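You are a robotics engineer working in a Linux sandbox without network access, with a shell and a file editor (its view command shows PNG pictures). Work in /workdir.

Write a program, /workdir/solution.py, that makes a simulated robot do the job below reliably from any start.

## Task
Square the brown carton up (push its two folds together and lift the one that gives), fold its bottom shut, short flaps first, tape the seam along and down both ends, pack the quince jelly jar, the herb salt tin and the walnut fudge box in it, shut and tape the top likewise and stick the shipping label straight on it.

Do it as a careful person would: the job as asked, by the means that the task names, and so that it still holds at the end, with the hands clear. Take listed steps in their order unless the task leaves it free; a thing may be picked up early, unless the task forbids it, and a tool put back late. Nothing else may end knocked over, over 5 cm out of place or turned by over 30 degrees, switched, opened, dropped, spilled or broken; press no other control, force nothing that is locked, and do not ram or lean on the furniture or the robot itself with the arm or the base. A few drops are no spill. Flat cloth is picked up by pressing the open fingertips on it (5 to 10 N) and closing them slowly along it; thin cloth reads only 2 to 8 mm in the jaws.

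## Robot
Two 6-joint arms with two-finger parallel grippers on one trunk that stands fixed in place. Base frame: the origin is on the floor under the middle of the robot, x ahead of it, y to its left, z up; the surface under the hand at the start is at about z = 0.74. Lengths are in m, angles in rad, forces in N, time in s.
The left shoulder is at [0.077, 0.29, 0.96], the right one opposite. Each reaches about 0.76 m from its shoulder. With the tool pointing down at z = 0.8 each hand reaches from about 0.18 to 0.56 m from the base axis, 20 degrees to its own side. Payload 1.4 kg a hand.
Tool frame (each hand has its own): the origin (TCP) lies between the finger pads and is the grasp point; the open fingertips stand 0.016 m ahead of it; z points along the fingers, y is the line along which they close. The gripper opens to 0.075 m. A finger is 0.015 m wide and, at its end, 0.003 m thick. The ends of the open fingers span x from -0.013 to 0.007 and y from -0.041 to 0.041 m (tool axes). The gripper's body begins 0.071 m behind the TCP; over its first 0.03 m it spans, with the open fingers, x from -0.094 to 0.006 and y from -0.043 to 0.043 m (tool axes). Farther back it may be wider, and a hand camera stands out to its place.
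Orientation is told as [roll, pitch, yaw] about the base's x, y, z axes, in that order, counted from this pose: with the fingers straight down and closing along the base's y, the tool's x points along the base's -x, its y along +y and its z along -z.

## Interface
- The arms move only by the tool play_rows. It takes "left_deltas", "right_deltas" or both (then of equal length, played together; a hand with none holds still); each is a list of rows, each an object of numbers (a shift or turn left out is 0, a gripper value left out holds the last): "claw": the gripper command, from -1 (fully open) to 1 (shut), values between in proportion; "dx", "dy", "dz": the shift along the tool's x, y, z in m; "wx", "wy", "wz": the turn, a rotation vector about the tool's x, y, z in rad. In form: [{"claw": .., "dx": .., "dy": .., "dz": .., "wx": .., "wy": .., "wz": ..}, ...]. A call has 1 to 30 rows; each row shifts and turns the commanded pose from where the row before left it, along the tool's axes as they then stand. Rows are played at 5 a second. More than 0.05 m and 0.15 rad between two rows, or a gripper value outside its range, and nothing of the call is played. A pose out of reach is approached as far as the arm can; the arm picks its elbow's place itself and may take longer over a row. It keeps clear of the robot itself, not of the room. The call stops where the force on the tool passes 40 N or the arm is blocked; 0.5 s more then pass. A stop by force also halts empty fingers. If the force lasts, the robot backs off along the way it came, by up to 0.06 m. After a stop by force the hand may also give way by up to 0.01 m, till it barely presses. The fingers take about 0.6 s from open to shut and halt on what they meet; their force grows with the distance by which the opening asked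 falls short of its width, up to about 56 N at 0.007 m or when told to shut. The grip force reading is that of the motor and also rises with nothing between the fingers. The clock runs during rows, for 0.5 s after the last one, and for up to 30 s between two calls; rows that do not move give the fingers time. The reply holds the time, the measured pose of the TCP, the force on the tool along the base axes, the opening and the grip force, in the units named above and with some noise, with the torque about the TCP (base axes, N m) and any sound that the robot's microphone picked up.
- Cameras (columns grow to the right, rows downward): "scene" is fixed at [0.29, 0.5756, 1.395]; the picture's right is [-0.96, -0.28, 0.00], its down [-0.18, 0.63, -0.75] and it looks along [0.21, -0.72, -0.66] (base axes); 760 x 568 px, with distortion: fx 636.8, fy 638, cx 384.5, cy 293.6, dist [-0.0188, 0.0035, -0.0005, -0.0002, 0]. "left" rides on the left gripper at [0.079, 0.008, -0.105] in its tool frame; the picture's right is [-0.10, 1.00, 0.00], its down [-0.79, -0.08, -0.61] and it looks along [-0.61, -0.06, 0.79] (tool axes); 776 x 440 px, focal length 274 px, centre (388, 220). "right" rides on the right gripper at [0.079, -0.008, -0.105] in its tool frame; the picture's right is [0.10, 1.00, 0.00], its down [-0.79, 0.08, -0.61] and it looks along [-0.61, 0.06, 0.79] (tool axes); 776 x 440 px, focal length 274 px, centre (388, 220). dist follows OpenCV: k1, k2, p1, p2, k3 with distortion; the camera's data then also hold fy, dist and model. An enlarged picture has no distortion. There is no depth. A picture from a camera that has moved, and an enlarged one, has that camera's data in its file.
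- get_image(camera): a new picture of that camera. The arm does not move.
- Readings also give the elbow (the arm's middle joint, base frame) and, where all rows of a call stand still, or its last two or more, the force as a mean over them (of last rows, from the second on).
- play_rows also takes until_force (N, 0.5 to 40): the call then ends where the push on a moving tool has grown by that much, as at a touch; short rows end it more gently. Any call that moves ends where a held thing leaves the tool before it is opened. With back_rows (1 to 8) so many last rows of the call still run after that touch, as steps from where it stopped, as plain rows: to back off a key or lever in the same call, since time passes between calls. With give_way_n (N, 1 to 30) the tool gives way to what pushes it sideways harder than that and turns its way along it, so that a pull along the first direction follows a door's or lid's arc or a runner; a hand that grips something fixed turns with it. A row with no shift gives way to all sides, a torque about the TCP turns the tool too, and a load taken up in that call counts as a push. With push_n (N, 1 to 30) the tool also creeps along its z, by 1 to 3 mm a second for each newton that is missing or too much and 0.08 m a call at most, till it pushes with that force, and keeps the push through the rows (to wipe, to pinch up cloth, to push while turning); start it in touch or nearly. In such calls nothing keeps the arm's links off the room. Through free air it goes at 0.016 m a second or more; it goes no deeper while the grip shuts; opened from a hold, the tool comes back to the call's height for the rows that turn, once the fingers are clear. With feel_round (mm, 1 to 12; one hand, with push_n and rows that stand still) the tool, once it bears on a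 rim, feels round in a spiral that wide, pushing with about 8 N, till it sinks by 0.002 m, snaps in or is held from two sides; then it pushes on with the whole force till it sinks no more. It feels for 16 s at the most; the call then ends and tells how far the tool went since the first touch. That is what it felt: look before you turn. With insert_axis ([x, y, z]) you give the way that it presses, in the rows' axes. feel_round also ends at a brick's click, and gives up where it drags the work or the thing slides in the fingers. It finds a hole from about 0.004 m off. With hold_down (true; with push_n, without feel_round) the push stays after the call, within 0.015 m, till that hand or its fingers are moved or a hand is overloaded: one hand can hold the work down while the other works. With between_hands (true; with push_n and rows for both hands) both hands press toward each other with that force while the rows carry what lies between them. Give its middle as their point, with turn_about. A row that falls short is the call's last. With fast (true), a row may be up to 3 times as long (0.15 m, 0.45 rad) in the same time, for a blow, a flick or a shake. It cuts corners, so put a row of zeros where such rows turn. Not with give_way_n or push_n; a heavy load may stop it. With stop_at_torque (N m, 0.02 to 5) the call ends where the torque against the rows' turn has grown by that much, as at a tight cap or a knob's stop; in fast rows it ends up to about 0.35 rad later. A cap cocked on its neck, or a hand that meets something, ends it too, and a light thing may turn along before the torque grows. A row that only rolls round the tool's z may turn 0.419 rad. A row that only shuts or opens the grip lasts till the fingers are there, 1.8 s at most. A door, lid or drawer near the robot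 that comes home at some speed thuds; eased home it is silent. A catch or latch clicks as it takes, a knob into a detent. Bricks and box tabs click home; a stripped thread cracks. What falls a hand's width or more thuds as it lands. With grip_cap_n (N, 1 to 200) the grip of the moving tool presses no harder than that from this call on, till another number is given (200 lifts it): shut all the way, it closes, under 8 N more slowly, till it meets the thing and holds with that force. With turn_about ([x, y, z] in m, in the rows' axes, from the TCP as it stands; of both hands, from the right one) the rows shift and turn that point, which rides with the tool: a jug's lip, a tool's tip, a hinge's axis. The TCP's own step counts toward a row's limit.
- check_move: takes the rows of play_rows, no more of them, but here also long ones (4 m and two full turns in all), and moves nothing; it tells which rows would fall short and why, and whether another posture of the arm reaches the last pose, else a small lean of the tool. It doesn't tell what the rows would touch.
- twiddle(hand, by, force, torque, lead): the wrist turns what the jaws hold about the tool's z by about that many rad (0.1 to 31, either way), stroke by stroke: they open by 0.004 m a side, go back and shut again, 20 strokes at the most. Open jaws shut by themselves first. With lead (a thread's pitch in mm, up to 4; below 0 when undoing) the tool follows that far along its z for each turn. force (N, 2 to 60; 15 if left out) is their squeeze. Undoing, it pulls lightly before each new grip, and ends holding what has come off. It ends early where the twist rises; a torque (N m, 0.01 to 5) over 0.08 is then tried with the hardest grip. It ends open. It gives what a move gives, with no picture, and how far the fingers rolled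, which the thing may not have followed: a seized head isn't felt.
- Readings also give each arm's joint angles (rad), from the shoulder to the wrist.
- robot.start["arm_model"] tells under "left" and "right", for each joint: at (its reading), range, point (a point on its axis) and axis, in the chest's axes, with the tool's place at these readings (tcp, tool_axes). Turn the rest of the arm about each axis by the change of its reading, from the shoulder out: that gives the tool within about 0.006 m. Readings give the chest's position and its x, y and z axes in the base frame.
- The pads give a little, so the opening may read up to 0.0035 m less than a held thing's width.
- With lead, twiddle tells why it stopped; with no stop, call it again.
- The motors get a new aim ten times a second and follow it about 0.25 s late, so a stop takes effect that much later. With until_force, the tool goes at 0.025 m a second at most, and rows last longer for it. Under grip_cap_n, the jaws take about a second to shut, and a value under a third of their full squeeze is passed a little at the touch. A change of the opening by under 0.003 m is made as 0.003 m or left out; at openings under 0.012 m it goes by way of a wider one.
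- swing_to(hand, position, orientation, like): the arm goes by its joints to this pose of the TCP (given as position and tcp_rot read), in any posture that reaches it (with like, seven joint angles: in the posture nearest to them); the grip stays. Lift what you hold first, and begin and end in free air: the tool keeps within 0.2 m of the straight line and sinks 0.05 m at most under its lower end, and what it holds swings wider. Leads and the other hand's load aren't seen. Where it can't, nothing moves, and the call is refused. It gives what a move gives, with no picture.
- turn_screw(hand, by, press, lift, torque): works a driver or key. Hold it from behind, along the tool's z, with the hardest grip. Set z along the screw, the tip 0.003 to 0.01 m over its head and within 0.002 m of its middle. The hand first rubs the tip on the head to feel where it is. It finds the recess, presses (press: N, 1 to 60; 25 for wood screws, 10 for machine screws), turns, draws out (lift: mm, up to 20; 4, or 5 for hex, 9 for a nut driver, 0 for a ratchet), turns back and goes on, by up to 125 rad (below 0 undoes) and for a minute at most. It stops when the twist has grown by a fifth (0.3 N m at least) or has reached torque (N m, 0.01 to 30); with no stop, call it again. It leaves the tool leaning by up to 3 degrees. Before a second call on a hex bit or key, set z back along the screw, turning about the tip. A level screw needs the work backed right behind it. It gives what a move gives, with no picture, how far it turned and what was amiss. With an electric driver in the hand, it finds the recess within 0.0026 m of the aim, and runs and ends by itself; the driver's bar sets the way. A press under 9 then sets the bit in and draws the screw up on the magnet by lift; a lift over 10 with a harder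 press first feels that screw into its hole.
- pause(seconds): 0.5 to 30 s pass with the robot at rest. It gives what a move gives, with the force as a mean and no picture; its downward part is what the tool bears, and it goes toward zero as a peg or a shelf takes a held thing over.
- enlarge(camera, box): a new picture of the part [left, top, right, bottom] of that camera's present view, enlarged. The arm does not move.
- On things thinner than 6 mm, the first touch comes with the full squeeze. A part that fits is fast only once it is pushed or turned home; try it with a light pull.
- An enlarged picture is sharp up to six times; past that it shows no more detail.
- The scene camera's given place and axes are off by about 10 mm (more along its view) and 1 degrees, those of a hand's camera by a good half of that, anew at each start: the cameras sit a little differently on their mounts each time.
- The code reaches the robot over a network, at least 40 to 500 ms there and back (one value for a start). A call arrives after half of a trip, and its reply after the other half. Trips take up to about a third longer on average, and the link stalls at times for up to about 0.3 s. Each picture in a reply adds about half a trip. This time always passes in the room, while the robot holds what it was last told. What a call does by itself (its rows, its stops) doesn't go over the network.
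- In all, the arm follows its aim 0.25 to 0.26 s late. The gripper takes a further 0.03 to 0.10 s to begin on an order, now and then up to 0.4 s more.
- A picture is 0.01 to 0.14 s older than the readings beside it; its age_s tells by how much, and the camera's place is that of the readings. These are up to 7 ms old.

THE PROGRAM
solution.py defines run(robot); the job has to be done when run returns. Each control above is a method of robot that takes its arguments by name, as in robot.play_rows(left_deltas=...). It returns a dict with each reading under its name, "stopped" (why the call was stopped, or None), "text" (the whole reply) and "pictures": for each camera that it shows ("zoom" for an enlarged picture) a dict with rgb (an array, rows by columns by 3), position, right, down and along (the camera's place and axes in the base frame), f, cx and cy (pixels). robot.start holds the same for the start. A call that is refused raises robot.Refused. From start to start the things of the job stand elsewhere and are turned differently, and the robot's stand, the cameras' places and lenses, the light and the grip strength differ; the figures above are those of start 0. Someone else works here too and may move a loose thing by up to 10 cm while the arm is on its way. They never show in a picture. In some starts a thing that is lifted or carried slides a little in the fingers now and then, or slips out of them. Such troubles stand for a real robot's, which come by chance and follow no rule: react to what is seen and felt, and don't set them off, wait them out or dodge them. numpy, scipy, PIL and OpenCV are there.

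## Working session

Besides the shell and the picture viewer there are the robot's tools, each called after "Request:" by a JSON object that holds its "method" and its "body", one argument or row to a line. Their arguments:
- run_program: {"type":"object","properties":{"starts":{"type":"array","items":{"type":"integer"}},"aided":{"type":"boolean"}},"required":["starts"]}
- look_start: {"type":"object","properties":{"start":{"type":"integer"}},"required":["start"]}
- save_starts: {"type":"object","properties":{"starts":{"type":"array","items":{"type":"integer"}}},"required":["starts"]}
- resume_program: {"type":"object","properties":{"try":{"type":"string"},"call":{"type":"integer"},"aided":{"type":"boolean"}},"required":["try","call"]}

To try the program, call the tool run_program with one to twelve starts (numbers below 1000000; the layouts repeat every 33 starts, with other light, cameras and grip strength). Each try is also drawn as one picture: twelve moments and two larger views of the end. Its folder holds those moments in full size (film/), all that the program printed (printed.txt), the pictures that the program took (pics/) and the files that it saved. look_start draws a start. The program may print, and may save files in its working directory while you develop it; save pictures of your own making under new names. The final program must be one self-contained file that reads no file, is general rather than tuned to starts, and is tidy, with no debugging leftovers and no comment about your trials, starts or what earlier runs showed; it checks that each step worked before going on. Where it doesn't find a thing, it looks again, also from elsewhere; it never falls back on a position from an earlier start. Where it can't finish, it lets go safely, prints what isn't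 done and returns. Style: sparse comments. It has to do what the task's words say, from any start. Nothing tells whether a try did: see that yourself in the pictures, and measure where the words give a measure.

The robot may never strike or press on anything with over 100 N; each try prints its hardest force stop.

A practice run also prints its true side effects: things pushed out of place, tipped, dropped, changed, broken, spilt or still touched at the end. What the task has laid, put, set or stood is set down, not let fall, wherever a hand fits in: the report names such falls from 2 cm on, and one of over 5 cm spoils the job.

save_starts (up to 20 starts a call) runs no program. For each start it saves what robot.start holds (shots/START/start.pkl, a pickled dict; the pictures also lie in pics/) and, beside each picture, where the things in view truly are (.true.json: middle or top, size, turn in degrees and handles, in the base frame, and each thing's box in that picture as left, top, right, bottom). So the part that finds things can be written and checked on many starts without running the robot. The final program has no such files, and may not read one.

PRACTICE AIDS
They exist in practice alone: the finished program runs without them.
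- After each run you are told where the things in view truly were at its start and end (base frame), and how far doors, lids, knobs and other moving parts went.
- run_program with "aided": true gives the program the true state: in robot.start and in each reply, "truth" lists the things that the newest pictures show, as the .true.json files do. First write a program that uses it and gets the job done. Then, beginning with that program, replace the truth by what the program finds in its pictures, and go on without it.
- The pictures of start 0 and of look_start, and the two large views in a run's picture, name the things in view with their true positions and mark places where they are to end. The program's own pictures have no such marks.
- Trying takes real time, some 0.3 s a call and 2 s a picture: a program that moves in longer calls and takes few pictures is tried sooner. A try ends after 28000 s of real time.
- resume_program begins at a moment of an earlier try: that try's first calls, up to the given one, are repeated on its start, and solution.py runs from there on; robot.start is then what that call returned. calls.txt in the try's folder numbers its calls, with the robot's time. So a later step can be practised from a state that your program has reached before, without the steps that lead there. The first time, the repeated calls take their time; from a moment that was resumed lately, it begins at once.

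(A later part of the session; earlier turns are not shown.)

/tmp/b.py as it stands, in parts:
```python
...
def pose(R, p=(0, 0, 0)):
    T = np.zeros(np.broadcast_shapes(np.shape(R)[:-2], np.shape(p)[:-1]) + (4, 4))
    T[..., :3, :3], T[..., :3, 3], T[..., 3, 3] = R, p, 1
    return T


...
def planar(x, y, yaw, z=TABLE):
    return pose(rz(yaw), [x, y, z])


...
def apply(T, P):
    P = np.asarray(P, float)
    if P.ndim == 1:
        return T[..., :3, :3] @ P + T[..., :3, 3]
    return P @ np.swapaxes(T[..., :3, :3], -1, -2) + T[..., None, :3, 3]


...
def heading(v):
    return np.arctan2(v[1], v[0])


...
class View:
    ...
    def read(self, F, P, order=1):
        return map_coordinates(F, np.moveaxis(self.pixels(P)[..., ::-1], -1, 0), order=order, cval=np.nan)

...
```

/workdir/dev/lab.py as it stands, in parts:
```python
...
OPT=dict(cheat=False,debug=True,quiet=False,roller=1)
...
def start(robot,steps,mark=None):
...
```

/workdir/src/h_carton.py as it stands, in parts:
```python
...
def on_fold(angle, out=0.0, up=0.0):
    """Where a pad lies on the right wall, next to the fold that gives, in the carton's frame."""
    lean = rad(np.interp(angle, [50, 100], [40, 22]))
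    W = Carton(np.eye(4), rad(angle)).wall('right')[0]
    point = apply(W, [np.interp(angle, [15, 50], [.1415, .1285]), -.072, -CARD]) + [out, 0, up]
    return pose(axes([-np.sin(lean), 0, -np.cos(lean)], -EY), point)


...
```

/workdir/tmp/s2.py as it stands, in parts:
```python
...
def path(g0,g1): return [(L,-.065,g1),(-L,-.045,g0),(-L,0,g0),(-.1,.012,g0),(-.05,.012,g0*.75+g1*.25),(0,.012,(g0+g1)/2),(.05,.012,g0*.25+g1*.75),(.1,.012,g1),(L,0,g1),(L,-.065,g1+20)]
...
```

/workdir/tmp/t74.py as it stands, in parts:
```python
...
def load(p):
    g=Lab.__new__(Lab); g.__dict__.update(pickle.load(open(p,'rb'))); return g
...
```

View /workdir/tmp/m.png

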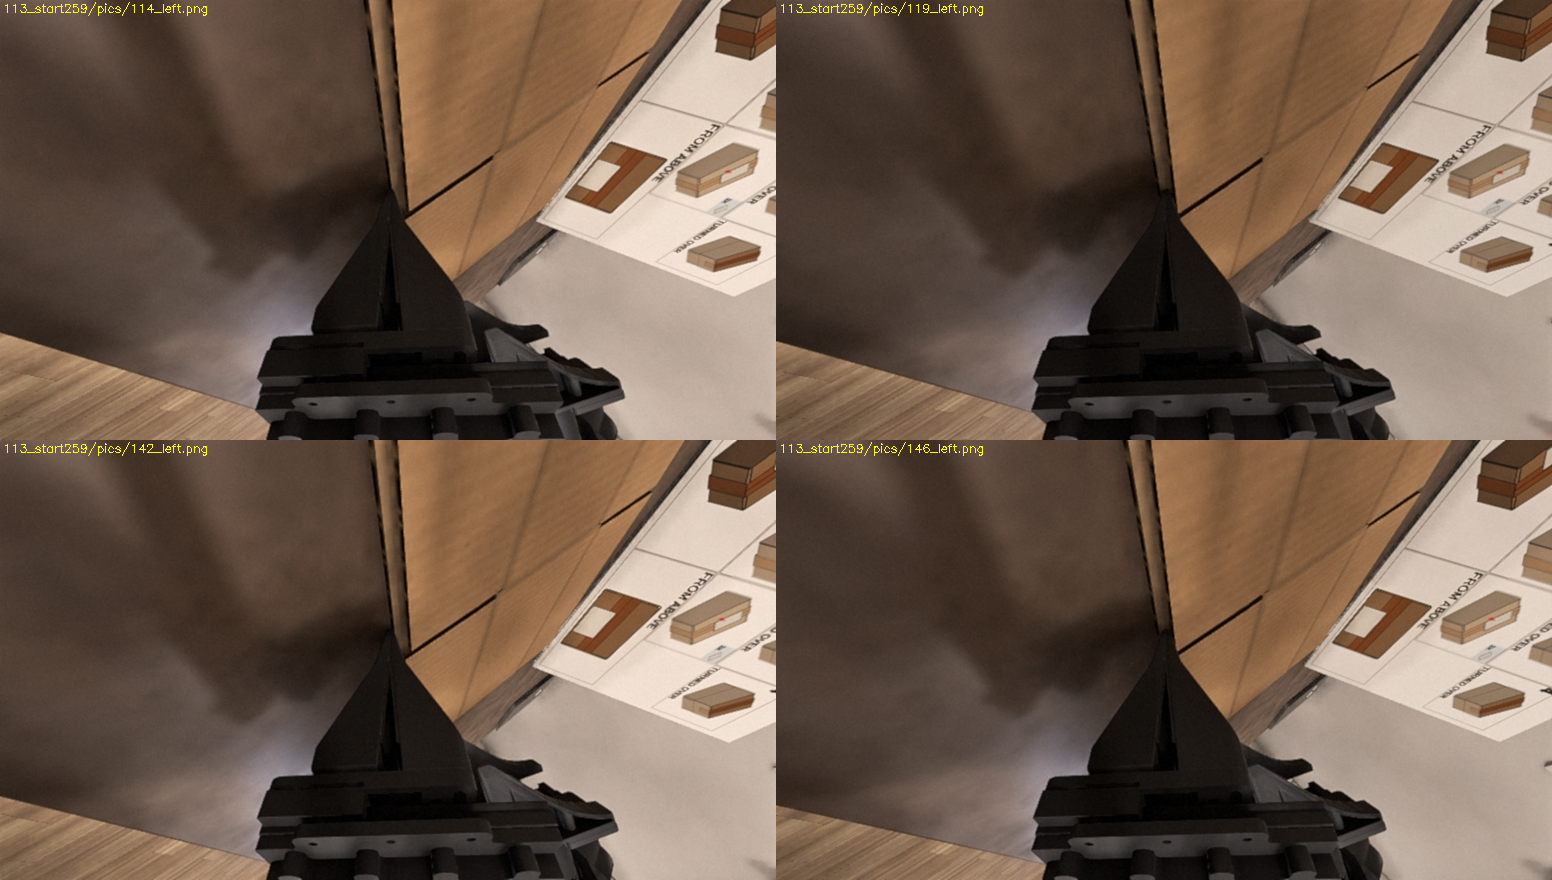

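```bash
cd /workdir && python - <<'E'
import cv2,numpy as np
fs=['113_start259/pics/114','113_start259/pics/119','113_start259/pics/142','113_start259/pics/146','114_start259/pics/114','114_start259/pics/119','113_start259/pics/171','113_start259/pics/175']
ims=[]
for f in fs:
    im=cv2.imread(f'runs/{f}_left.png')[130:250,345:435]
    im=cv2.resize(im,None,fx=4.2,fy=4.2,interpolation=cv2.INTER_CUBIC); im=np.clip(im*1.6,0,255).astype(np.uint8)
    cv2.putText(im,f,(2,14),0,.5,(0,255,255),1); ims.append(im)
cv2.imwrite('tmp/m.png',np.vstack([np.hstack(ims[:4]),np.hstack(ims[4:])]))
E
```

```text
(no output)
```

View /workdir/tmp/m.png

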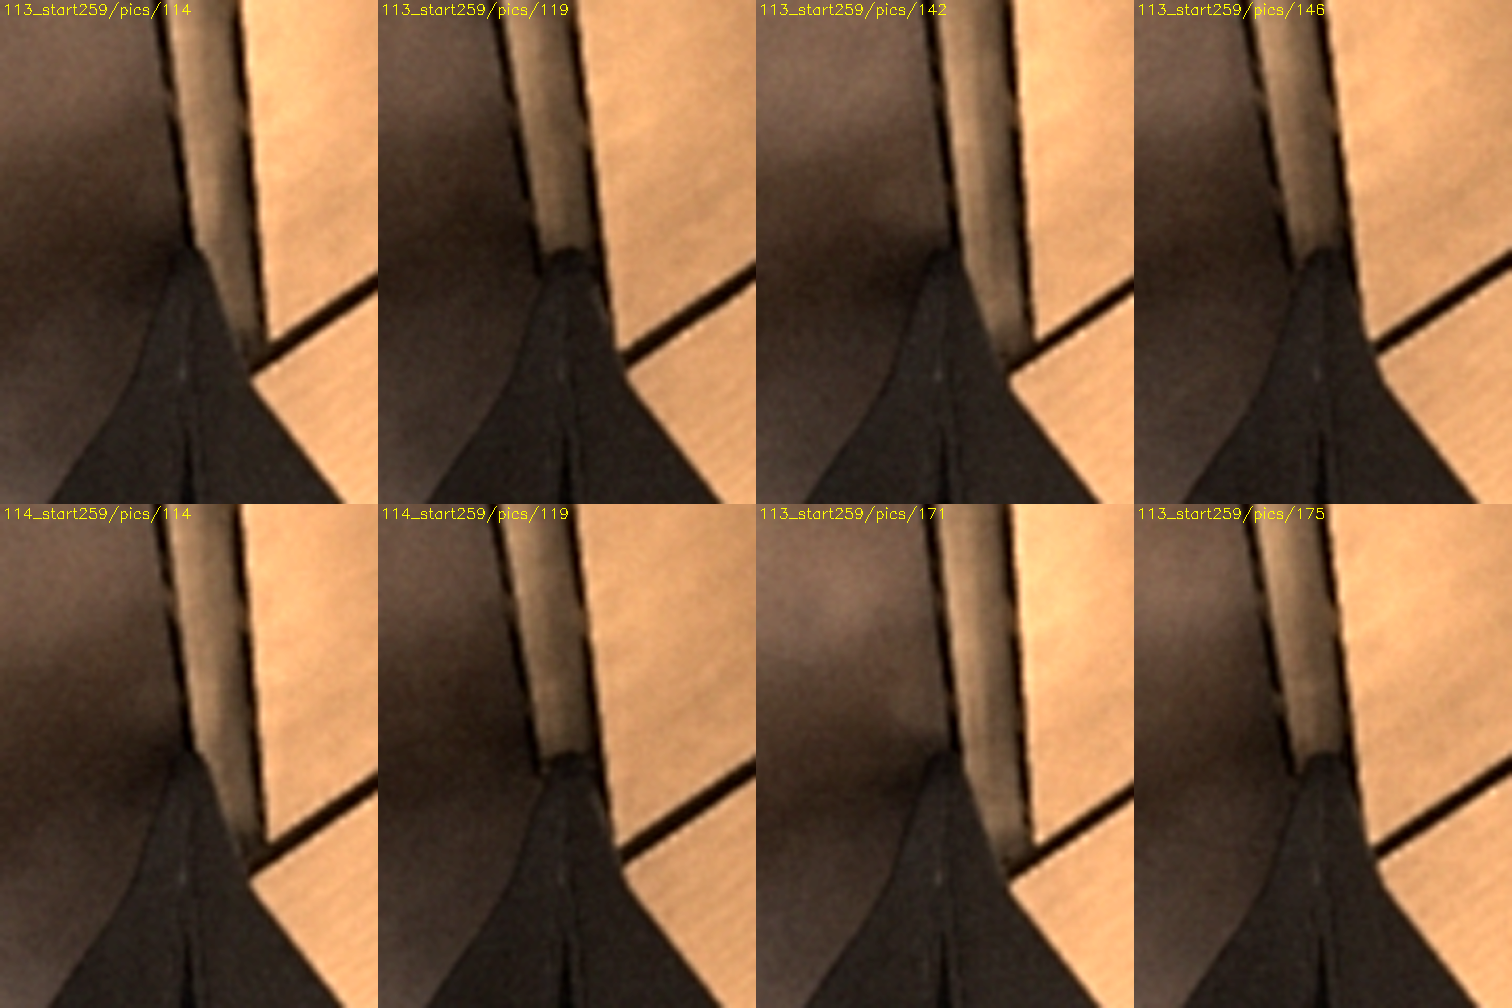

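```bash
cd /workdir && cat > tmp/t91.py <<'E'
import sys,glob,json,os,numpy as np
for r in sys.argv[1:]:
    out=[]
    for d in sorted(glob.glob(f'runs/{r}_start*')):
        fs=sorted(glob.glob(d+'/pics/*.json')); names=[os.path.basename(f) for f in fs]
        pins=[]
        for i,f in enumerate(fs):
            n=int(names[i].split('_')[0])
            if 'left' in names[i] and n>75 and 'zoom' not in names[i-1]:
                j=json.load(open(f)); p=np.array(j['position']); a=np.array(j['along']); dn=np.array(j['down'])
                tip=p+a*0.142-dn*0.012
                if tip[2]<0.765 and 'right' not in names[i+1][:12].replace(f'{n+1:03}_right','X') : pins.append(n)
                elif tip[2]<0.765: pins.append(n)
        groups=[]
        for n in pins:
            if groups and n-groups[-1][-1]<8: groups[-1].append(n)
            else: groups.append([n])
        out.append(f"{d.split('start')[1]}:{[len(g) for g in groups]}")
    print(r,*out)
E
python tmp/t91.py 101 104 108 113; cat runs/113_start259/pics/119_left.json | head -c 600
cat > solution.py <<'E'
import sys; sys.path.insert(0,'/workdir/dev')
from lab import *
def run(robot):
    OPT['debug']=False
    start(robot,[lay_flat_open],'114_start259/mark_s1')
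E
```

```text
101 219:[2] 223:[1] 225:[2] 226:[2] 227:[2] 228:[3] 229:[1] 230:[1] 231:[2] 232:[3] 237:[1] 239:[2]
104 220:[3] 230:[2] 233:[2] 234:[2] 235:[1] 236:[1] 238:[1] 240:[2, 2, 2] 241:[] 242:[2] 243:[2] 244:[1]
108 245:[2] 246:[1] 247:[1] 248:[2] 249:[1] 250:[3] 251:[2] 252:[1] 253:[2] 254:[1] 255:[] 256:[4, 2]
113 257:[1] 258:[2] 259:[2, 2, 2, 2, 3] 260:[2] 261:[2] 262:[3] 263:[2] 264:[1] 265:[2] 266:[2] 267:[1] 268:[1]
{"position": [0.3328, -0.0591, 0.8293], "right": [0.7769, 0.0495, 0.6278], "down": [-0.4416, -0.6678, 0.5992], "along": [0.4489, -0.7426, -0.4969], "f": 273.9, "cx": 388.0, "cy": 220.0, "age_s": 0.049}
```

Request:
{"method": "resume_program", "body": {
  "try": "114_start259",
  "call": 56,
  "aided": true
}}

```text
start 259: the program ran to its end; ended at 259 s after 58 calls; force stops 0; side effects: none; picture: runs/118_start259/film.png
truly, at the start (base frame, m): brown carton middle [0.502, -0.115, 0.742], turned -70.0 degrees; quince jelly jar middle [0.441, 0.062, 0.777], turned -93.0 degrees; brown carton inside top [0.457, -0.131, 0.816], turned -70.0 degrees; herb salt tin middle [0.459, 0.178, 0.77], turned -104.0 degrees; walnut fudge box middle [0.369, 0.151, 0.758], turned -92.0 degrees; shipping label middle [0.566, 0.078, 0.815], turned -80.0 degrees; brown carton left bottom flap middle [0.409, -0.113, 0.748], turned to 0.0 degrees (shut 90.0, open 0.0); brown carton front bottom flap middle [0.417, -0.145, 0.742], turned to 0.0 degrees (shut 90.0, open 0.0); brown carton left wall middle [0.49, -0.084, 0.748], turned to 2.0 degrees (shut 90.0, open 0.0); brown carton back bottom flap middle [0.466, -0.282, 0.751], turned to 0.0 degrees (shut 90.0, open 0.0); brown carton back wall middle [0.551, -0.251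, 0.751], turned to 178.0 degrees (shut 90.0, open 0.0); brown carton left top flap middle [0.572, -0.055, 0.748], turned to 0.0 degrees (shut 90.0, open 0.0); brown carton front top flap middle [0.586, -0.084, 0.742], turned to 0.0 degrees (shut 90.0, open 0.0); brown carton back top flap middle [0.636, -0.22, 0.751], turned to 0.0 degrees (shut 90.0, open 0.0); label stand middle [0.595, 0.083, 0.777], turned -80.0 degrees
truly, at the end (base frame, m): brown carton middle [0.522, -0.101, 0.742], turned -77.0 degrees; quince jelly jar middle [0.549, 0.221, 0.777], turned -72.0 degrees; brown carton inside top [0.476, -0.111, 0.816], turned -77.0 degrees; herb salt tin middle [0.459, 0.178, 0.77], turned -104.0 degrees; walnut fudge box middle [0.369, 0.151, 0.758], turned -92.0 degrees; shipping label middle [0.566, 0.078, 0.815], turned -80.0 degrees; brown carton back bottom flap middle [0.457, -0.222, 0.846], turned to 0.0 degrees (shut 90.0, open 0.0); brown carton right bottom flap middle [0.473, -0.274, 0.793], turned to 1.4 degrees (shut 90.0, open 0.0); brown carton back wall middle [0.545, -0.202, 0.846], turned to 136.1 degrees (shut 90.0, open 0.0); brown carton right wall middle [0.557, -0.255, 0.793], turned to 43.9 degrees (shut 90.0, open 0.0); brown carton back top flap middle [0.633, -0.182, 0.846], turned to 0.0 degrees (shut 90.0, open 0.0); brown carton right top flap middle [0.641, -0.236, 0.792], turned to -0.0 degrees (shut 90.0, open 0.0); brown carton front bottom flap middle [0.434, -0.121, 0.742], turned to -0.0 degrees (shut 90.0, open 0.0); brown carton left bottom flap middle [0.426, -0.067, 0.795], turned to 0.0 degrees (shut 90.0, open 0.0); brown carton left wall middle [0.51, -0.048, 0.795], turned to 43.9 degrees (shut 90.0, open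 0.0); brown carton left top flap middle [0.594, -0.029, 0.795], turned to 0.0 degrees (shut 90.0, open 0.0)
truly, parts that move: brown carton left bottom flap turns from 90 (shut) to 0 (open) degrees: 0 at the start, 0 to 0 on the way, 0 at the end; brown carton front bottom flap turns from 90 (shut) to 0 (open) degrees: 0 at the start, 0 to 0 on the way, -0 at the end; brown carton left wall turns from 90 (shut) to 0 (open) degrees: 2 at the start, 2 to 101.2 on the way, 43.9 at the end; brown carton back bottom flap turns from 90 (shut) to 0 (open) degrees: 0 at the start, 0 to 0 on the way, 0 at the end; brown carton back wall turns from 90 (shut) to 0 (open) degrees: 178 at the start, 78.8 to 178 on the way, 136.1 at the end; brown carton left top flap turns from 90 (shut) to 0 (open) degrees: 0 at the start, 0 to 0 on the way, 0 at the end; brown carton front top flap turns from 90 (shut) to 0 (open) degrees: 0 at the start, 0 to 0 on the way, 0 at the end; brown carton back top flap turns from 90 (shut) to 0 (open) degrees: 0 at the start, 0 to 0 on the way, 0 at the end
```

```bash
cd /workdir && cat runs/118_start259/log.txt; python - <<'E'
import cv2,numpy as np,json
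for n in ('005_left','028_left','057_right','110_right','119_left'):
    a,b=(cv2.imread(f'runs/{r}_start259/pics/{n}.png').astype(int) for r in (113,114))
    ja,jb=(json.load(open(f'runs/{r}_start259/pics/{n}.json')) for r in (113,114))
    print(n,np.abs(a-b).mean().round(2),ja['position'],jb['position'],ja['along'],jb['along'])
for r in ('104_start240','108_start256'):
    print(r); print(open(f'runs/{r}/printed.txt').read())
E
sed -n 1,60p src/a_geom.py | grep -n "def axes" -A8; cat src/f_survey.py | sed -n 1,151p
```

```text
[59 157s] take jar at [439  63] moved [-1  2] err [1.7 1.7] 0.0 tilt 0 1
[71 180s] put_down jar at [545 221] moved [-5  1] err [-1.6  1.9] 0.0 tilt 0 1
[75 185s] slide_flat? [ 521 -185  746] yaw=-71 up=0.00 wall=2.0  | err=[ 0.1  0.8 -0.2] rot=[-0.1 -0.  -0.2] wall+0.0  slr:0.80/1.2 
[87 204s] slide_flat [ 523 -185  746] yaw=-81 up=0.00 wall=2.0  | err=[-0.3  0.5 -0.3] rot=[-0.  0.  0.] wall+0.0  slr:0.55/1.3 
[91 211s] open_up? [ 523 -185  746] yaw=-81 up=0.00 wall=2.0  | err=[ 0.7  0.7 -0.2] rot=[-0.1 -0.   0. ] wall+0.0  slr:0.89/1.1 
[114 257s] open_up [ 528 -154  794] yaw=-78 up=-0.00 wall=43.9  | err=[-0.1  0.8 -0. ] rot=[ 0.1 -0.1 -0.1] wall+0.1  slr:0.61/1.6 
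005_left 5.55 [0.3302, 0.3057, 1.0185] [0.3304, 0.3061, 1.0182] [0.6101, -0.5428, -0.5772] [0.6087, -0.5399, -0.5813]
028_left 2.74 [0.5041, 0.4287, 1.1064] [0.503, 0.4299, 1.1072] [-0.0741, -0.2876, -0.9549] [-0.0668, -0.2878, -0.9554]
057_right 2.58 [0.2081, -0.1298, 1.0965] [0.2076, -0.1303, 1.096] [0.8322, -0.139, -0.5368] [0.8314, -0.135, -0.539]
110_right 29.36 [0.3904, -0.4449, 0.8599] [0.3943, -0.424, 0.8769] [0.6759, 0.6522, -0.3432] [0.7315, 0.4866, -0.4776]
119_left 4.66 [0.3328, -0.0591, 0.8293] [0.3336, -0.063, 0.8295] [0.4489, -0.7426, -0.4969] [0.4512, -0.7413, -0.4969]
104_start240

108_start256
Starting afresh, since the arm was stopped (stopped in row 8 (left hand): the force on the tool passed its limit at 40 N (the readings are from after the stop); the commanded pose is now the measured one).
Starting afresh, since the arm was stopped (stopped in row 6 (right hand): the held thing left the tool; the commanded pose is now the measured one).
The carton is packed, taped and labelled.

# ---------------------------------------------------------------- getting to know the robot and the table

ASIDE = {hand: fk(hand, np.array([-.7, -.3, 1.9, 1.1, 1.57, 0])) for hand in HANDS}
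UNKNOWN = {'low': box(np.eye(4), [.2, -1, .7], [1.2, 1, .85]), 'far': box(np.eye(4), [.6, -1, .7], [1.2, 1, 1.1])}
SIGHTS = {'right': [(.45, -.17)] * 8 + [(.45, -.55)] * 2, 'left': [(.45, -.15)] * 8 + [(.45, .15)] * 2}


def survey_poses(rig, hand):
    """Postures as unlike one another as can be, from each of which the camera looks at the table."""
    q = np.random.default_rng(0).uniform([-.7, -.6, .9, -.8, .6, -1.8], [1.2, 1.1, 2.5, 1.35, 2.5, 1.8], (60000, 6))
    T = fk(hand, q)
    q = q[(T[:, 2, 3] > 0.88) & (T[:, 0, 3] > 0.24) & (T[:, 2, 2] < -0.3)]
    chosen = []
    for target in SIGHTS[hand][::-1]:
        u, v, depth = apply(inv(fk(hand, q) @ rig[hand].lens), [*target, TABLE]).T
        good = q[(abs(u) < 0.45 * depth) & (abs(v / depth + 0.28) < 0.17) & (abs(depth - 0.37) < 0.11)][:600]
        good = good[rig[hand].clearance(good, hand_points(OPEN), rig.solids(hand), most=0.05) > 0.035]
        others = np.array(chosen or [good.mean(0)])
        chosen.append(good[np.linalg.norm((good[:, None] - others) * [2, 2, 2, 1.5, 1.5, 1], axis=2).min(1).argmax()])
    order = [ik(hand, rig[hand].aim)[0]]
    while chosen:
        order.append(chosen.pop(int(np.argmin(np.linalg.norm(np.array(chosen) - order[-1], axis=1)))))
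    return fk(hand, np.array(order[1:]))


def look_around(rig):
    """Views from the hands, the joint angles read at each, and views from the scene camera."""
    views, angles, scenes = [], [], [rig.view('scene', margin=0.015)]
    rig.things['unknown'] = UNKNOWN
    rig.travel(**ASIDE, jaws=dict.fromkeys(HANDS, OPEN))
    for hand in HANDS:
        for T in survey_poses(rig, hand):
            rig.travel(**{hand: T})
            views.append(rig.view(hand, margin=0.004))
            angles.append(rig[hand].joints())
        rig.travel(**{hand: ASIDE[hand]})
    del rig.things['unknown']
    return views, np.array(angles), scenes + [rig.view('scene', margin=0.015)]


# How far off may be: each arm's joints, its camera and its tool in a plain posture, then the flat carton.
DOUBT = np.r_[np.tile(np.r_[rad([.4, .8, .7, 4, 2, 4]), .006, .006, .009, rad([.6] * 3), .006, .006, .004,
                            rad([.8, .8, .1])], 2), 1, 1, 1]
PLAIN = np.array([0, .23, 1.58, 1.33, 1.57, 0])
FINGER_ENDS = np.array([[.007, -.0386, .016], [.007, .0386, .016]])
ROUNDS = ((15, 0), (5, 0), (3, 0), (8, .03), (6, .02), (4, .012), (2, .008), (1.2, .004), (.8, .003))


def skew(A, B, u, v):
    """By what angle the rays u and v of the cameras A and B miss each other."""
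    u, v, t = (A[..., :3, :3] @ u[..., None])[..., 0], (B[..., :3, :3] @ v[..., None])[..., 0], (B - A)[..., :3, 3]
    a, b = np.cross(t, u), np.cross(t, v)
    return (a * v).sum(1) / np.sqrt((a * a + b * b).sum(1))


def matches(views):
    """Pairs of views and their rays to the same features."""
    sift, rays, looks, pairs = cv2.SIFT_create(1500, contrastThreshold=0.012), [], [], []
    for view in views:
        mask = cv2.erode(view.free.astype(np.uint8), np.ones((13, 13)))
        spots, look = sift.detectAndCompute(cv2.cvtColor(view.rgb, cv2.COLOR_RGB2GRAY), mask)
        rays.append(view.rays(np.array([spot.pt for spot in spots]) - 0.25))
        looks.append(np.sqrt(look / look.sum(1, keepdims=True)))
    for i, j in zip(*np.triu_indices(len(views), 1)):
        unlike = 2 - 2 * looks[i] @ looks[j].T
        first, second = np.partition(unlike, 1, axis=1)[:, :2].T
        mate = unlike.argmin(1)
        sure = (first < 0.6 * second) & (unlike.argmin(0)[mate] == np.arange(len(mate)))
        u, v = rays[i][sure], rays[j][mate[sure]]
        near = np.abs(skew(views[i].T, views[j].T, u, v)) < 0.15
        u, v = u[near], v[near]
        if len(u) >= 12:
            agree = cv2.findEssentialMat(u[:, :2], v[:, :2], np.eye(3), cv2.RANSAC, .999, 1.2 / views[i].f)[1]
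            if agree is not None and agree.sum() >= 10:
                pairs += [(i, j, u[k], v[k]) for k in np.flatnonzero(agree)[::1 + agree.sum() // 40]]
    need(len(pairs) > 200, 'the cameras see too little to be calibrated')
    return [np.array(column) for column in zip(*pairs)]


def fingertips(views, lens):
    """The pixels of the two open fingertips, which are dark in all views of a hand."""
    light = np.percentile([cv2.cvtColor(view.rgb, cv2.COLOR_RGB2GRAY) for view in views], 80, axis=0)
    pixels = []
    for Y in apply(inv(lens), FINGER_ENDS):
        left, top = (Y[:2] / Y[2] * views[0].f + views[0].centre - 50).astype(int)
        patch = light[top:top + 110, left:left + 100]
        blobs = cv2.connectedComponents(np.uint8(patch < np.percentile(patch, [5, 70]).mean()))[1]
        rows, columns = np.nonzero(blobs == 1 + np.bincount(blobs[-1], minlength=2)[1:].argmax())
        pixels.append([left + columns[rows < rows.min() + 2].mean(), top + rows.min() - 0.5])
    return np.array(pixels)


def calibrate(rig, views, angles):
    """Finds the joints' offsets and the cameras' true places from features, fingertips and the flat carton."""
    i, j, u, v = matches(views)
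    tips = [fingertips([view for view in views if view.camera == hand], rig[hand].lens) for hand in HANDS]

    def footing(hand, y):
        return nudge(shift(fk(hand, PLAIN)[:3, 3]), y[12:]) @ shift(-fk(hand, PLAIN + y[:6])[:3, 3])

    def cameras(x):
        return np.vstack([footing(hand, y) @ nudge(fk(hand, q + y[:6]), y[6:12]) @ rig[hand].lens
                          for hand, q, y in zip(HANDS, np.split(angles, 2), np.split(x[:-3], 2))])

    def misses(x, sightings):
        C = cameras(x)
        parts = [skew(C[i], C[j], u, v) * views[0].f]
        for hand, y, pixels in zip(HANDS, np.split(x[:-3], 2), tips):
            Y = apply(inv(nudge(np.eye(4), y[6:12]) @ rig[hand].lens), FINGER_ENDS)
            parts += [(Y[:, :2] / Y[:, 2:] * views[0].f + views[0].centre - pixels).ravel()] * 6
        for k, P, normals in sightings:
            Y = apply(inv(C[k]) @ planar(*x[-3:]), P)
            parts.append((unit(Y) * normals).sum(1) * views[k].f)
        return np.concatenate(parts)

    def sighting(k, reach):
        P, side, _, offset = views[k].edges(*flat_carton(x[-3:])[0], reach)
        P, side, offset = (part[np.isfinite(offset)] for part in (P, side, offset))
        normals = unit(np.cross(P + side * offset[:, None] - views[k].eye, np.cross(side, P - views[k].eye)))
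        return k, apply(inv(planar(*x[-3:])), P), normals @ views[k].T[:3, :3]

    x = np.zeros(len(DOUBT))
    for scale, reach in ROUNDS:
        if reach and not x[-3:].any():
            x[-3:] = find_flat(views)
        sightings = [sighting(k, reach) for k in range(len(views)) if reach]
        for _ in range(2):
            r = misses(x, sightings)
            J = np.array([misses(x + d, sightings) - r for d in np.eye(len(x)) * 1e-6]).T / 1e-6
            w = 0.3 / (scale ** 2 + r ** 2)
            x -= np.linalg.solve(J.T @ (J * w[:, None]) + np.diag(DOUBT ** -2), J.T @ (w * r) + x / DOUBT ** 2)
        for view, T in zip(views, cameras(x)):
            view.T = T
    need(np.median(np.abs(r)) < 1, 'the cameras could not be calibrated')
    for (hand, arm), y in zip(rig.arms.items(), np.split(x[:-3], 2)):
        arm.adjust(y[:6], footing(hand, y))
        arm.mount, arm.aim = nudge(np.eye(4), y[6:12]), arm.now()
    rig.debug_cal(x, r[:len(i)], r[len(i):])
    return x[-3:]


def align_scene(views, parts, middle):
    """The correction of the scene camera's place under which the outlines of the known parts fit its views."""
    def motion(x):
        return pose(rotv(x[3:]), x[:3]) @ shift(-middle)

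    def model(x):
        return [([(frame @ inv(motion(x)), *size) for frame, *size in solids], tint) for solids, tint in parts]

    x = scan(views, model, [np.r_[middle, 0, 0, 0]], 0.06, 0.006)[0]
    return inv(motion(fit(views, model, x, (.02, .02, .015, .015, .015, .02), (.012, .012, .008, .005, .003, .003))[0]))
```

```bash
cd /workdir && cat > tmp/t92.py <<'E'
import sys,glob,json,os,numpy as np
sys.path.insert(0,'dev'); from lab import *
def cam(f):
    j=json.load(open(f)); return pose(np.array([j['right'],j['down'],j['along']]).T,j['position'])
g=Lab.__new__(Lab); g.__dict__.update(pickle.load(open('runs/114_start259/mark_s1.pkl','rb')))
rows=[]
for r in sys.argv[1:]:
    for d in sorted(glob.glob(f'runs/{r}_start*')):
        fs=sorted(glob.glob(d+'/pics/*.json')); names=[os.path.basename(f) for f in fs]; last=None; groups=[]
        for i,f in enumerate(fs):
            n=int(names[i].split('_')[0])
            if 'right' in names[i]: last=f
            if 'left' in names[i] and n>75 and 'zoom' not in names[i-1]:
                T=cam(f)@inv(g['left'].lens)
                if apply(T,TIP)[2]<.765:
                    if not groups or n-groups[-1][0]>8: groups.append([n,last,T])
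                    groups[-1][0]=n
        for k,(n,f,L) in enumerate(groups):
            T=cam(f)@inv(g['right'].lens); q=ik('right',T)[0]
            d2=apply(T,PAD)-apply(L,TIP); yaw=heading(d2)-np.arctan2(.051,.235)
            C=planar(0,0,yaw); P=(inv(C@on_fold(2,.01,.035))@T)[:3,:3]
            a=Rotation.from_matrix(P).as_euler('yzx',degrees=True)
            rows.append((a[0],f"{d[5:]} {'FAIL' if k<len(groups)-1 or '113_start259' in d else '    '} ey,ez,ex={a.round(0)} vert={T[2,:3].round(2)} yaw={deg(yaw):.0f} q={q.round(2)} pad={mm(apply(T,PAD))}"))
for _,t in sorted(rows): print(t)
E
python tmp/t92.py 101 104 108 113 114
```

```text
108_start253      ey,ez,ex=[-32. -12.  -5.] vert=[-0.5   0.69 -0.52] yaw=-71 q=[-0.46  1.04  1.17  1.14  0.57 -0.87] pad=[ 502 -386  781]
101_start228      ey,ez,ex=[-27. -11.   3.] vert=[-0.47  0.59 -0.66] yaw=-71 q=[-0.48  0.8   1.56  0.98  0.73 -0.94] pad=[ 439 -396  777]
113_start261      ey,ez,ex=[-27. -11.   3.] vert=[-0.46  0.6  -0.66] yaw=-71 q=[-0.48  0.82  1.53  1.    0.74 -0.95] pad=[ 440 -397  778]
104_start235      ey,ez,ex=[-24.   8.  -6.] vert=[-0.2   0.71 -0.67] yaw=-85 q=[-0.67  0.93  1.34  1.07  0.76 -0.54] pad=[ 422 -472  779]
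113_start268      ey,ez,ex=[-24.   6.  -6.] vert=[-0.2   0.71 -0.67] yaw=-85 q=[-0.67  0.93  1.32  1.09  0.76 -0.56] pad=[ 423 -470  781]
104_start220      ey,ez,ex=[-23. -11.   3.] vert=[-0.42  0.59 -0.68] yaw=-73 q=[-0.4   0.99  1.17  1.12  0.76 -0.81] pad=[ 497 -392  783]
108_start248      ey,ez,ex=[-23.  -3.  -1.] vert=[-0.33  0.65 -0.69] yaw=-74 q=[-0.47  0.96  1.26  1.12  0.78 -0.75] pad=[ 465 -410  777]
104_start240 FAIL ey,ez,ex=[-20.  -8.  -3.] vert=[-0.35  0.67 -0.66] yaw=-72 q=[-0.31  0.96  1.27  1.08  0.73 -0.71] pad=[ 483 -337  776]
108_start256      ey,ez,ex=[-19.   6.   1.] vert=[-0.2   0.63 -0.75] yaw=-63 q=[-0.23  0.91  1.33  1.06  0.87 -0.54] pad=[ 464 -321  778]
104_start240 FAIL ey,ez,ex=[-19.  -8.  -4.] vert=[-0.32  0.69 -0.65] yaw=-73 q=[-0.36  0.98  1.27  1.15  0.74 -0.77] pad=[ 468 -357  774]
108_start256 FAIL ey,ez,ex=[-19.   6.   8.] vert=[-0.22  0.53 -0.82] yaw=-54 q=[-0.14  0.96  1.2   1.11  0.97 -0.61] pad=[ 489 -307  777]
104_start243      ey,ez,ex=[-19.   0.  -0.] vert=[-0.24  0.65 -0.72] yaw=-84 q=[-0.54  0.77  1.6   0.93  0.82 -0.59] pad=[ 409 -418  778]
101_start223      ey,ez,ex=[-18.   6.   8.] vert=[-0.22  0.53 -0.82] yaw=-53 q=[-0.13  0.96  1.2   1.11  0.97 -0.62] pad=[ 488 -304  776]
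104_start236      ey,ez,ex=[-18. -45.  39.] vert=[-0.32  0.01 -0.95] yaw=-111 q=[-1.03  0.88  1.14  1.08  1.25 -1.44] pad=[ 331 -732  817]
113_start259 FAIL ey,ez,ex=[-17. -13.   5.] vert=[-0.36  0.55 -0.75] yaw=-80 q=[-0.35  0.91  1.28  1.02  0.85 -0.68] pad=[ 491 -380  785]
101_start226      ey,ez,ex=[-17.   9.  -3.] vert=[-0.11  0.67 -0.74] yaw=-79 q=[-0.36  1.03  1.1   1.12  0.83 -0.32] pad=[ 488 -375  781]
101_start231      ey,ez,ex=[-17.  -6.   1.] vert=[-0.29  0.62 -0.73] yaw=-77 q=[-0.32  1.    1.17  1.09  0.82 -0.61] pad=[ 496 -362  774]
113_start259 FAIL ey,ez,ex=[-16. -12.   5.] vert=[-0.35  0.57 -0.75] yaw=-79 q=[-0.27  0.99  1.13  1.06  0.85 -0.61] pad=[ 518 -351  785]
113_start259 FAIL ey,ez,ex=[-16. -13.   5.] vert=[-0.35  0.56 -0.75] yaw=-79 q=[-0.29  0.96  1.18  1.05  0.85 -0.63] pad=[ 509 -358  783]
114_start259      ey,ez,ex=[-16.   8.  -2.] vert=[-0.11  0.67 -0.74] yaw=-80 q=[-0.37  1.04  1.09  1.12  0.84 -0.33] pad=[ 488 -379  781]
113_start263      ey,ez,ex=[-16.   2.   6.] vert=[-0.2   0.55 -0.81] yaw=-85 q=[-0.45  0.93  1.25  1.    0.94 -0.42] pad=[ 473 -431  778]
113_start259 FAIL ey,ez,ex=[-16. -12.   5.] vert=[-0.34  0.56 -0.76] yaw=-80 q=[-0.31  0.95  1.23  1.02  0.86 -0.64] pad=[ 501 -364  778]
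113_start264      ey,ez,ex=[-15.  -7.   1.] vert=[-0.28  0.62 -0.73] yaw=-79 q=[-0.33  1.    1.17  1.1   0.82 -0.61] pad=[ 493 -366  775]
113_start259 FAIL ey,ez,ex=[-15. -13.   5.] vert=[-0.33  0.57 -0.75] yaw=-80 q=[-0.32  0.95  1.25  1.04  0.86 -0.66] pad=[ 494 -370  776]
101_start230      ey,ez,ex=[-15.   2.   6.] vert=[-0.2   0.55 -0.81] yaw=-87 q=[-0.45  0.92  1.28  0.99  0.94 -0.41] pad=[ 469 -431  778]
104_start230      ey,ez,ex=[-15.   2.   6.] vert=[-0.19  0.55 -0.81] yaw=-86 q=[-0.45  0.92  1.28  0.99  0.94 -0.42] pad=[ 467 -430  778]
104_start242      ey,ez,ex=[-14.  23.  -2.] vert=[ 0.07  0.62 -0.78] yaw=-78 q=[-0.45  0.92  1.36  1.09  0.94 -0.25] pad=[ 418 -399  777]
104_start234      ey,ez,ex=[-14.   5.  -1.] vert=[-0.12  0.65 -0.75] yaw=-90 q=[-0.6   0.7   1.73  0.89  0.87 -0.48] pad=[ 369 -423  778]
108_start249      ey,ez,ex=[-13.  -1.  -0.] vert=[-0.18  0.65 -0.74] yaw=-95 q=[-0.68  0.75  1.66  0.96  0.87 -0.63] pad=[ 364 -457  774]
113_start260      ey,ez,ex=[-12.   6.  -0.] vert=[-0.09  0.64 -0.76] yaw=-91 q=[-0.58  0.78  1.6   0.97  0.89 -0.46] pad=[ 387 -430  777]
101_start227      ey,ez,ex=[-11.   4.  -1.] vert=[-0.1   0.65 -0.75] yaw=-93 q=[-0.6   0.76  1.63  0.96  0.88 -0.48] pad=[ 378 -433  778]
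104_start240      ey,ez,ex=[-10.  20.   7.] vert=[ 0.04  0.52 -0.85] yaw=-70 q=[-0.14  0.96  1.24  1.05  1.03 -0.13] pad=[ 466 -305  774]
108_start251      ey,ez,ex=[-9.  2.  1.] vert=[-0.1   0.63 -0.77] yaw=-83 q=[-0.35  0.74  1.68  0.91  0.9  -0.46] pad=[ 397 -351  774]
108_start245      ey,ez,ex=[-8.  5.  2.] vert=[-0.06  0.62 -0.78] yaw=-77 q=[-0.28  0.81  1.55  1.01  0.94 -0.46] pad=[ 410 -337  774]
104_start233      ey,ez,ex=[-7.  5.  1.] vert=[-0.04  0.63 -0.77] yaw=-94 q=[-0.58  0.74  1.68  0.96  0.92 -0.46] pad=[ 362 -422  777]
108_start247      ey,ez,ex=[-7. -0.  1.] vert=[-0.1   0.63 -0.77] yaw=-98 q=[-0.57  0.81  1.53  0.99  0.9  -0.46] pad=[ 395 -437  776]
113_start266      ey,ez,ex=[-7.  5.  0.] vert=[-0.03  0.63 -0.77] yaw=-95 q=[-0.6   0.75  1.66  1.    0.93 -0.47] pad=[ 360 -428  778]
113_start267      ey,ez,ex=[-6.  5. -0.] vert=[-0.03  0.64 -0.77] yaw=-91 q=[-0.56  0.78  1.59  1.07  0.93 -0.52] pad=[ 367 -421  781]
101_start229      ey,ez,ex=[-5.  2. -5.] vert=[-0.04  0.71 -0.7 ] yaw=-107 q=[-0.64  0.72  1.72  0.92  0.81 -0.38] pad=[ 364 -419  783]
101_start219      ey,ez,ex=[ -4. -14.   6.] vert=[-0.2   0.54 -0.82] yaw=-67 q=[-0.06  0.96  1.21  1.21  0.99 -0.77] pad=[ 467 -279  776]
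113_start262      ey,ez,ex=[-4.  1. -5.] vert=[-0.03  0.71 -0.71] yaw=-108 q=[-0.64  0.71  1.73  0.93  0.81 -0.37] pad=[ 361 -419  786]
108_start250      ey,ez,ex=[-3.  0. -0.] vert=[-0.04  0.65 -0.76] yaw=-83 q=[-0.24  0.82  1.56  1.    0.9  -0.43] pad=[ 408 -317  773]
108_start252      ey,ez,ex=[ -3. -15.   5.] vert=[-0.18  0.55 -0.81] yaw=-69 q=[-0.07  0.97  1.2   1.23  1.   -0.76] pad=[ 463 -282  777]
108_start254      ey,ez,ex=[-2. -3.  1.] vert=[-0.06  0.63 -0.77] yaw=-106 q=[-0.33  0.66  1.84  0.66  0.88 -0.11] pad=[ 399 -332  771]
113_start258      ey,ez,ex=[-1.  2. -2.] vert=[ 0.01  0.67 -0.74] yaw=-88 q=[-0.14  0.83  1.52  0.93  0.85 -0.19] pad=[ 427 -269  780]
101_start225      ey,ez,ex=[-0.  1. -2.] vert=[ 0.01  0.67 -0.74] yaw=-89 q=[-0.14  0.83  1.51  0.94  0.85 -0.19] pad=[ 429 -269  782]
104_start241      ey,ez,ex=[ 0. -1.  1.] vert=[-0.01  0.63 -0.78] yaw=-102 q=[-0.54  0.53  2.07  0.79  0.94 -0.43] pad=[ 299 -371  773]
101_start237      ey,ez,ex=[ 0.  5. -1.] vert=[ 0.06  0.65 -0.76] yaw=-116 q=[-0.11  0.32  2.44  0.1   0.91  0.52] pad=[ 321 -227  778]
108_start246      ey,ez,ex=[ 2.  5. -2.] vert=[ 0.08  0.67 -0.74] yaw=-114 q=[-0.45  0.47  2.21  0.53  0.83  0.02] pad=[ 315 -321  777]
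101_start239      ey,ez,ex=[2. 5. 1.] vert=[ 0.08  0.62 -0.78] yaw=-104 q=[-0.02  0.46  2.24  0.32  0.91  0.33] pad=[ 332 -212  770]
113_start265      ey,ez,ex=[ 9. 13. -0.] vert=[ 0.26  0.63 -0.73] yaw=-106 q=[-0.3   0.53  2.15  0.7   0.85  0.05] pad=[ 294 -278  782]
101_start232      ey,ez,ex=[10. 12. -0.] vert=[ 0.27  0.63 -0.73] yaw=-106 q=[-0.29  0.52  2.16  0.69  0.85  0.07] pad=[ 292 -274  784]
104_start238      ey,ez,ex=[12. -7.  2.] vert=[ 0.09  0.61 -0.79] yaw=-117 q=[-0.61  0.52  2.14  0.83  0.99 -0.43] pad=[ 260 -376  773]
113_start257      ey,ez,ex=[16. -7. -1.] vert=[ 0.14  0.65 -0.75] yaw=-116 q=[-0.24  0.45  2.26  0.63  0.87 -0.08] pad=[ 276 -266  778]
104_start244      ey,ez,ex=[ 26. -19.  -1.] vert=[ 0.14  0.61 -0.78] yaw=-120 q=[-0.44  0.55  2.11  0.92  1.04 -0.53] pad=[ 255 -344  774]
```

```bash
cd /workdir && cat > tmp/t93.py <<'E'
import sys; sys.path.insert(0,'dev'); from lab import *
face=np.array([[.007,0,0],[.007,0,.016],[-.002,0,.016],[-.018,0,0]])
back=face-EY*np.array([[.005],[.003],[.003],[.005]])
edges=np.vstack([np.linspace(a,b,60) for a,b in zip(face,face[1:])])
def under(R,h=.005):
    P=edges@R.T; low=(back@R.T)[:,2].min(); z=P[:,2]-low
    below=P[z<h,0].min() if (z<h).any() else 1; at=P[z>=h,0].min()
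    return (at-below)*1000
R0=on_fold(2)[:3,:3]; print(R0.round(2))
for ex in (-7,0,7):
    print('ex',ex,' ey:',*[f'{e:5d}' for e in range(-48,49,8)])
    for ez in (-14,-7,0,7,14):
        print(f'  ez {ez:4d}',*[f'{under(R0@rx(rad(ex))@rz(rad(ez))@ry(rad(e))):5.1f}' for e in range(-48,49,8)])
E
python tmp/t93.py
```

```text
[[ 0.   -0.77 -0.64]
 [-1.    0.    0.  ]
 [ 0.    0.64 -0.77]]
ex -7  ey:   -48   -40   -32   -24   -16    -8     0     8    16    24    32    40    48
  ez  -14   2.0   1.7   1.4   1.0   0.3   0.4   0.9   1.3   1.3   0.8   0.0  -1.1  -0.5
  ez   -7   2.5   2.3   2.1   1.8   1.6   1.4   1.8   2.3   2.1   1.6   1.0  -0.1   6.2
  ez    0   3.1   3.0   3.0   3.1   3.0   3.1   3.2   3.0   3.1   3.0   3.0   2.9   1.4
  ez    7   2.3   2.5   2.7   2.8   3.0   3.1   2.2   1.6   1.7   1.8   2.1   0.6  -0.5
  ez   14   1.9   2.1   2.3   2.6   2.9   2.3   1.4   0.6   0.3   1.0   0.5  -2.4  -2.0
ex 0  ey:   -48   -40   -32   -24   -16    -8     0     8    16    24    32    40    48
  ez  -14   1.7   1.4   1.1   0.6  -0.0   0.5   0.9   1.2   1.0   0.4  -0.5  -1.1   9.1
  ez   -7   2.1   1.9   1.7   1.4   1.2   1.1   1.6   1.9   1.7   1.3   0.7  -0.1   5.7
  ez    0   2.6   2.6   2.6   2.6   2.7   2.6   2.6   2.7   2.6   2.7   2.6   2.6   1.6
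  ez    7   2.0   2.1   2.3   2.4   2.6   2.5   2.1   1.4   1.3   1.4   1.7   1.0  -0.5
  ez   14   1.5   1.7   1.9   2.2   2.3   2.2   1.6   0.7  -0.0   0.6   0.8  -0.4  -2.0
ex 7  ey:   -48   -40   -32   -24   -16    -8     0     8    16    24    32    40    48
  ez  -14   1.3   1.0   0.7   0.3   0.1   0.6   0.8   1.0   0.6   0.0  -0.9  -0.9   8.7
  ez   -7   1.7   1.6   1.4   1.1   1.0   1.0   1.4   1.5   1.3   1.0   0.3   4.2   5.3
  ez    0   2.2   2.2   2.2   2.2   2.3   2.2   2.2   2.3   2.2   2.2   2.2   2.2   1.5
  ez    7   1.6   1.8   1.9   2.0   2.1   2.1   1.9   1.2   1.1   1.1   1.4   1.2  -0.1
  ez   14   1.2   1.4   1.6   1.8   1.9   2.1   1.5   0.9   0.2   0.3   0.7   0.3  -1.6
```

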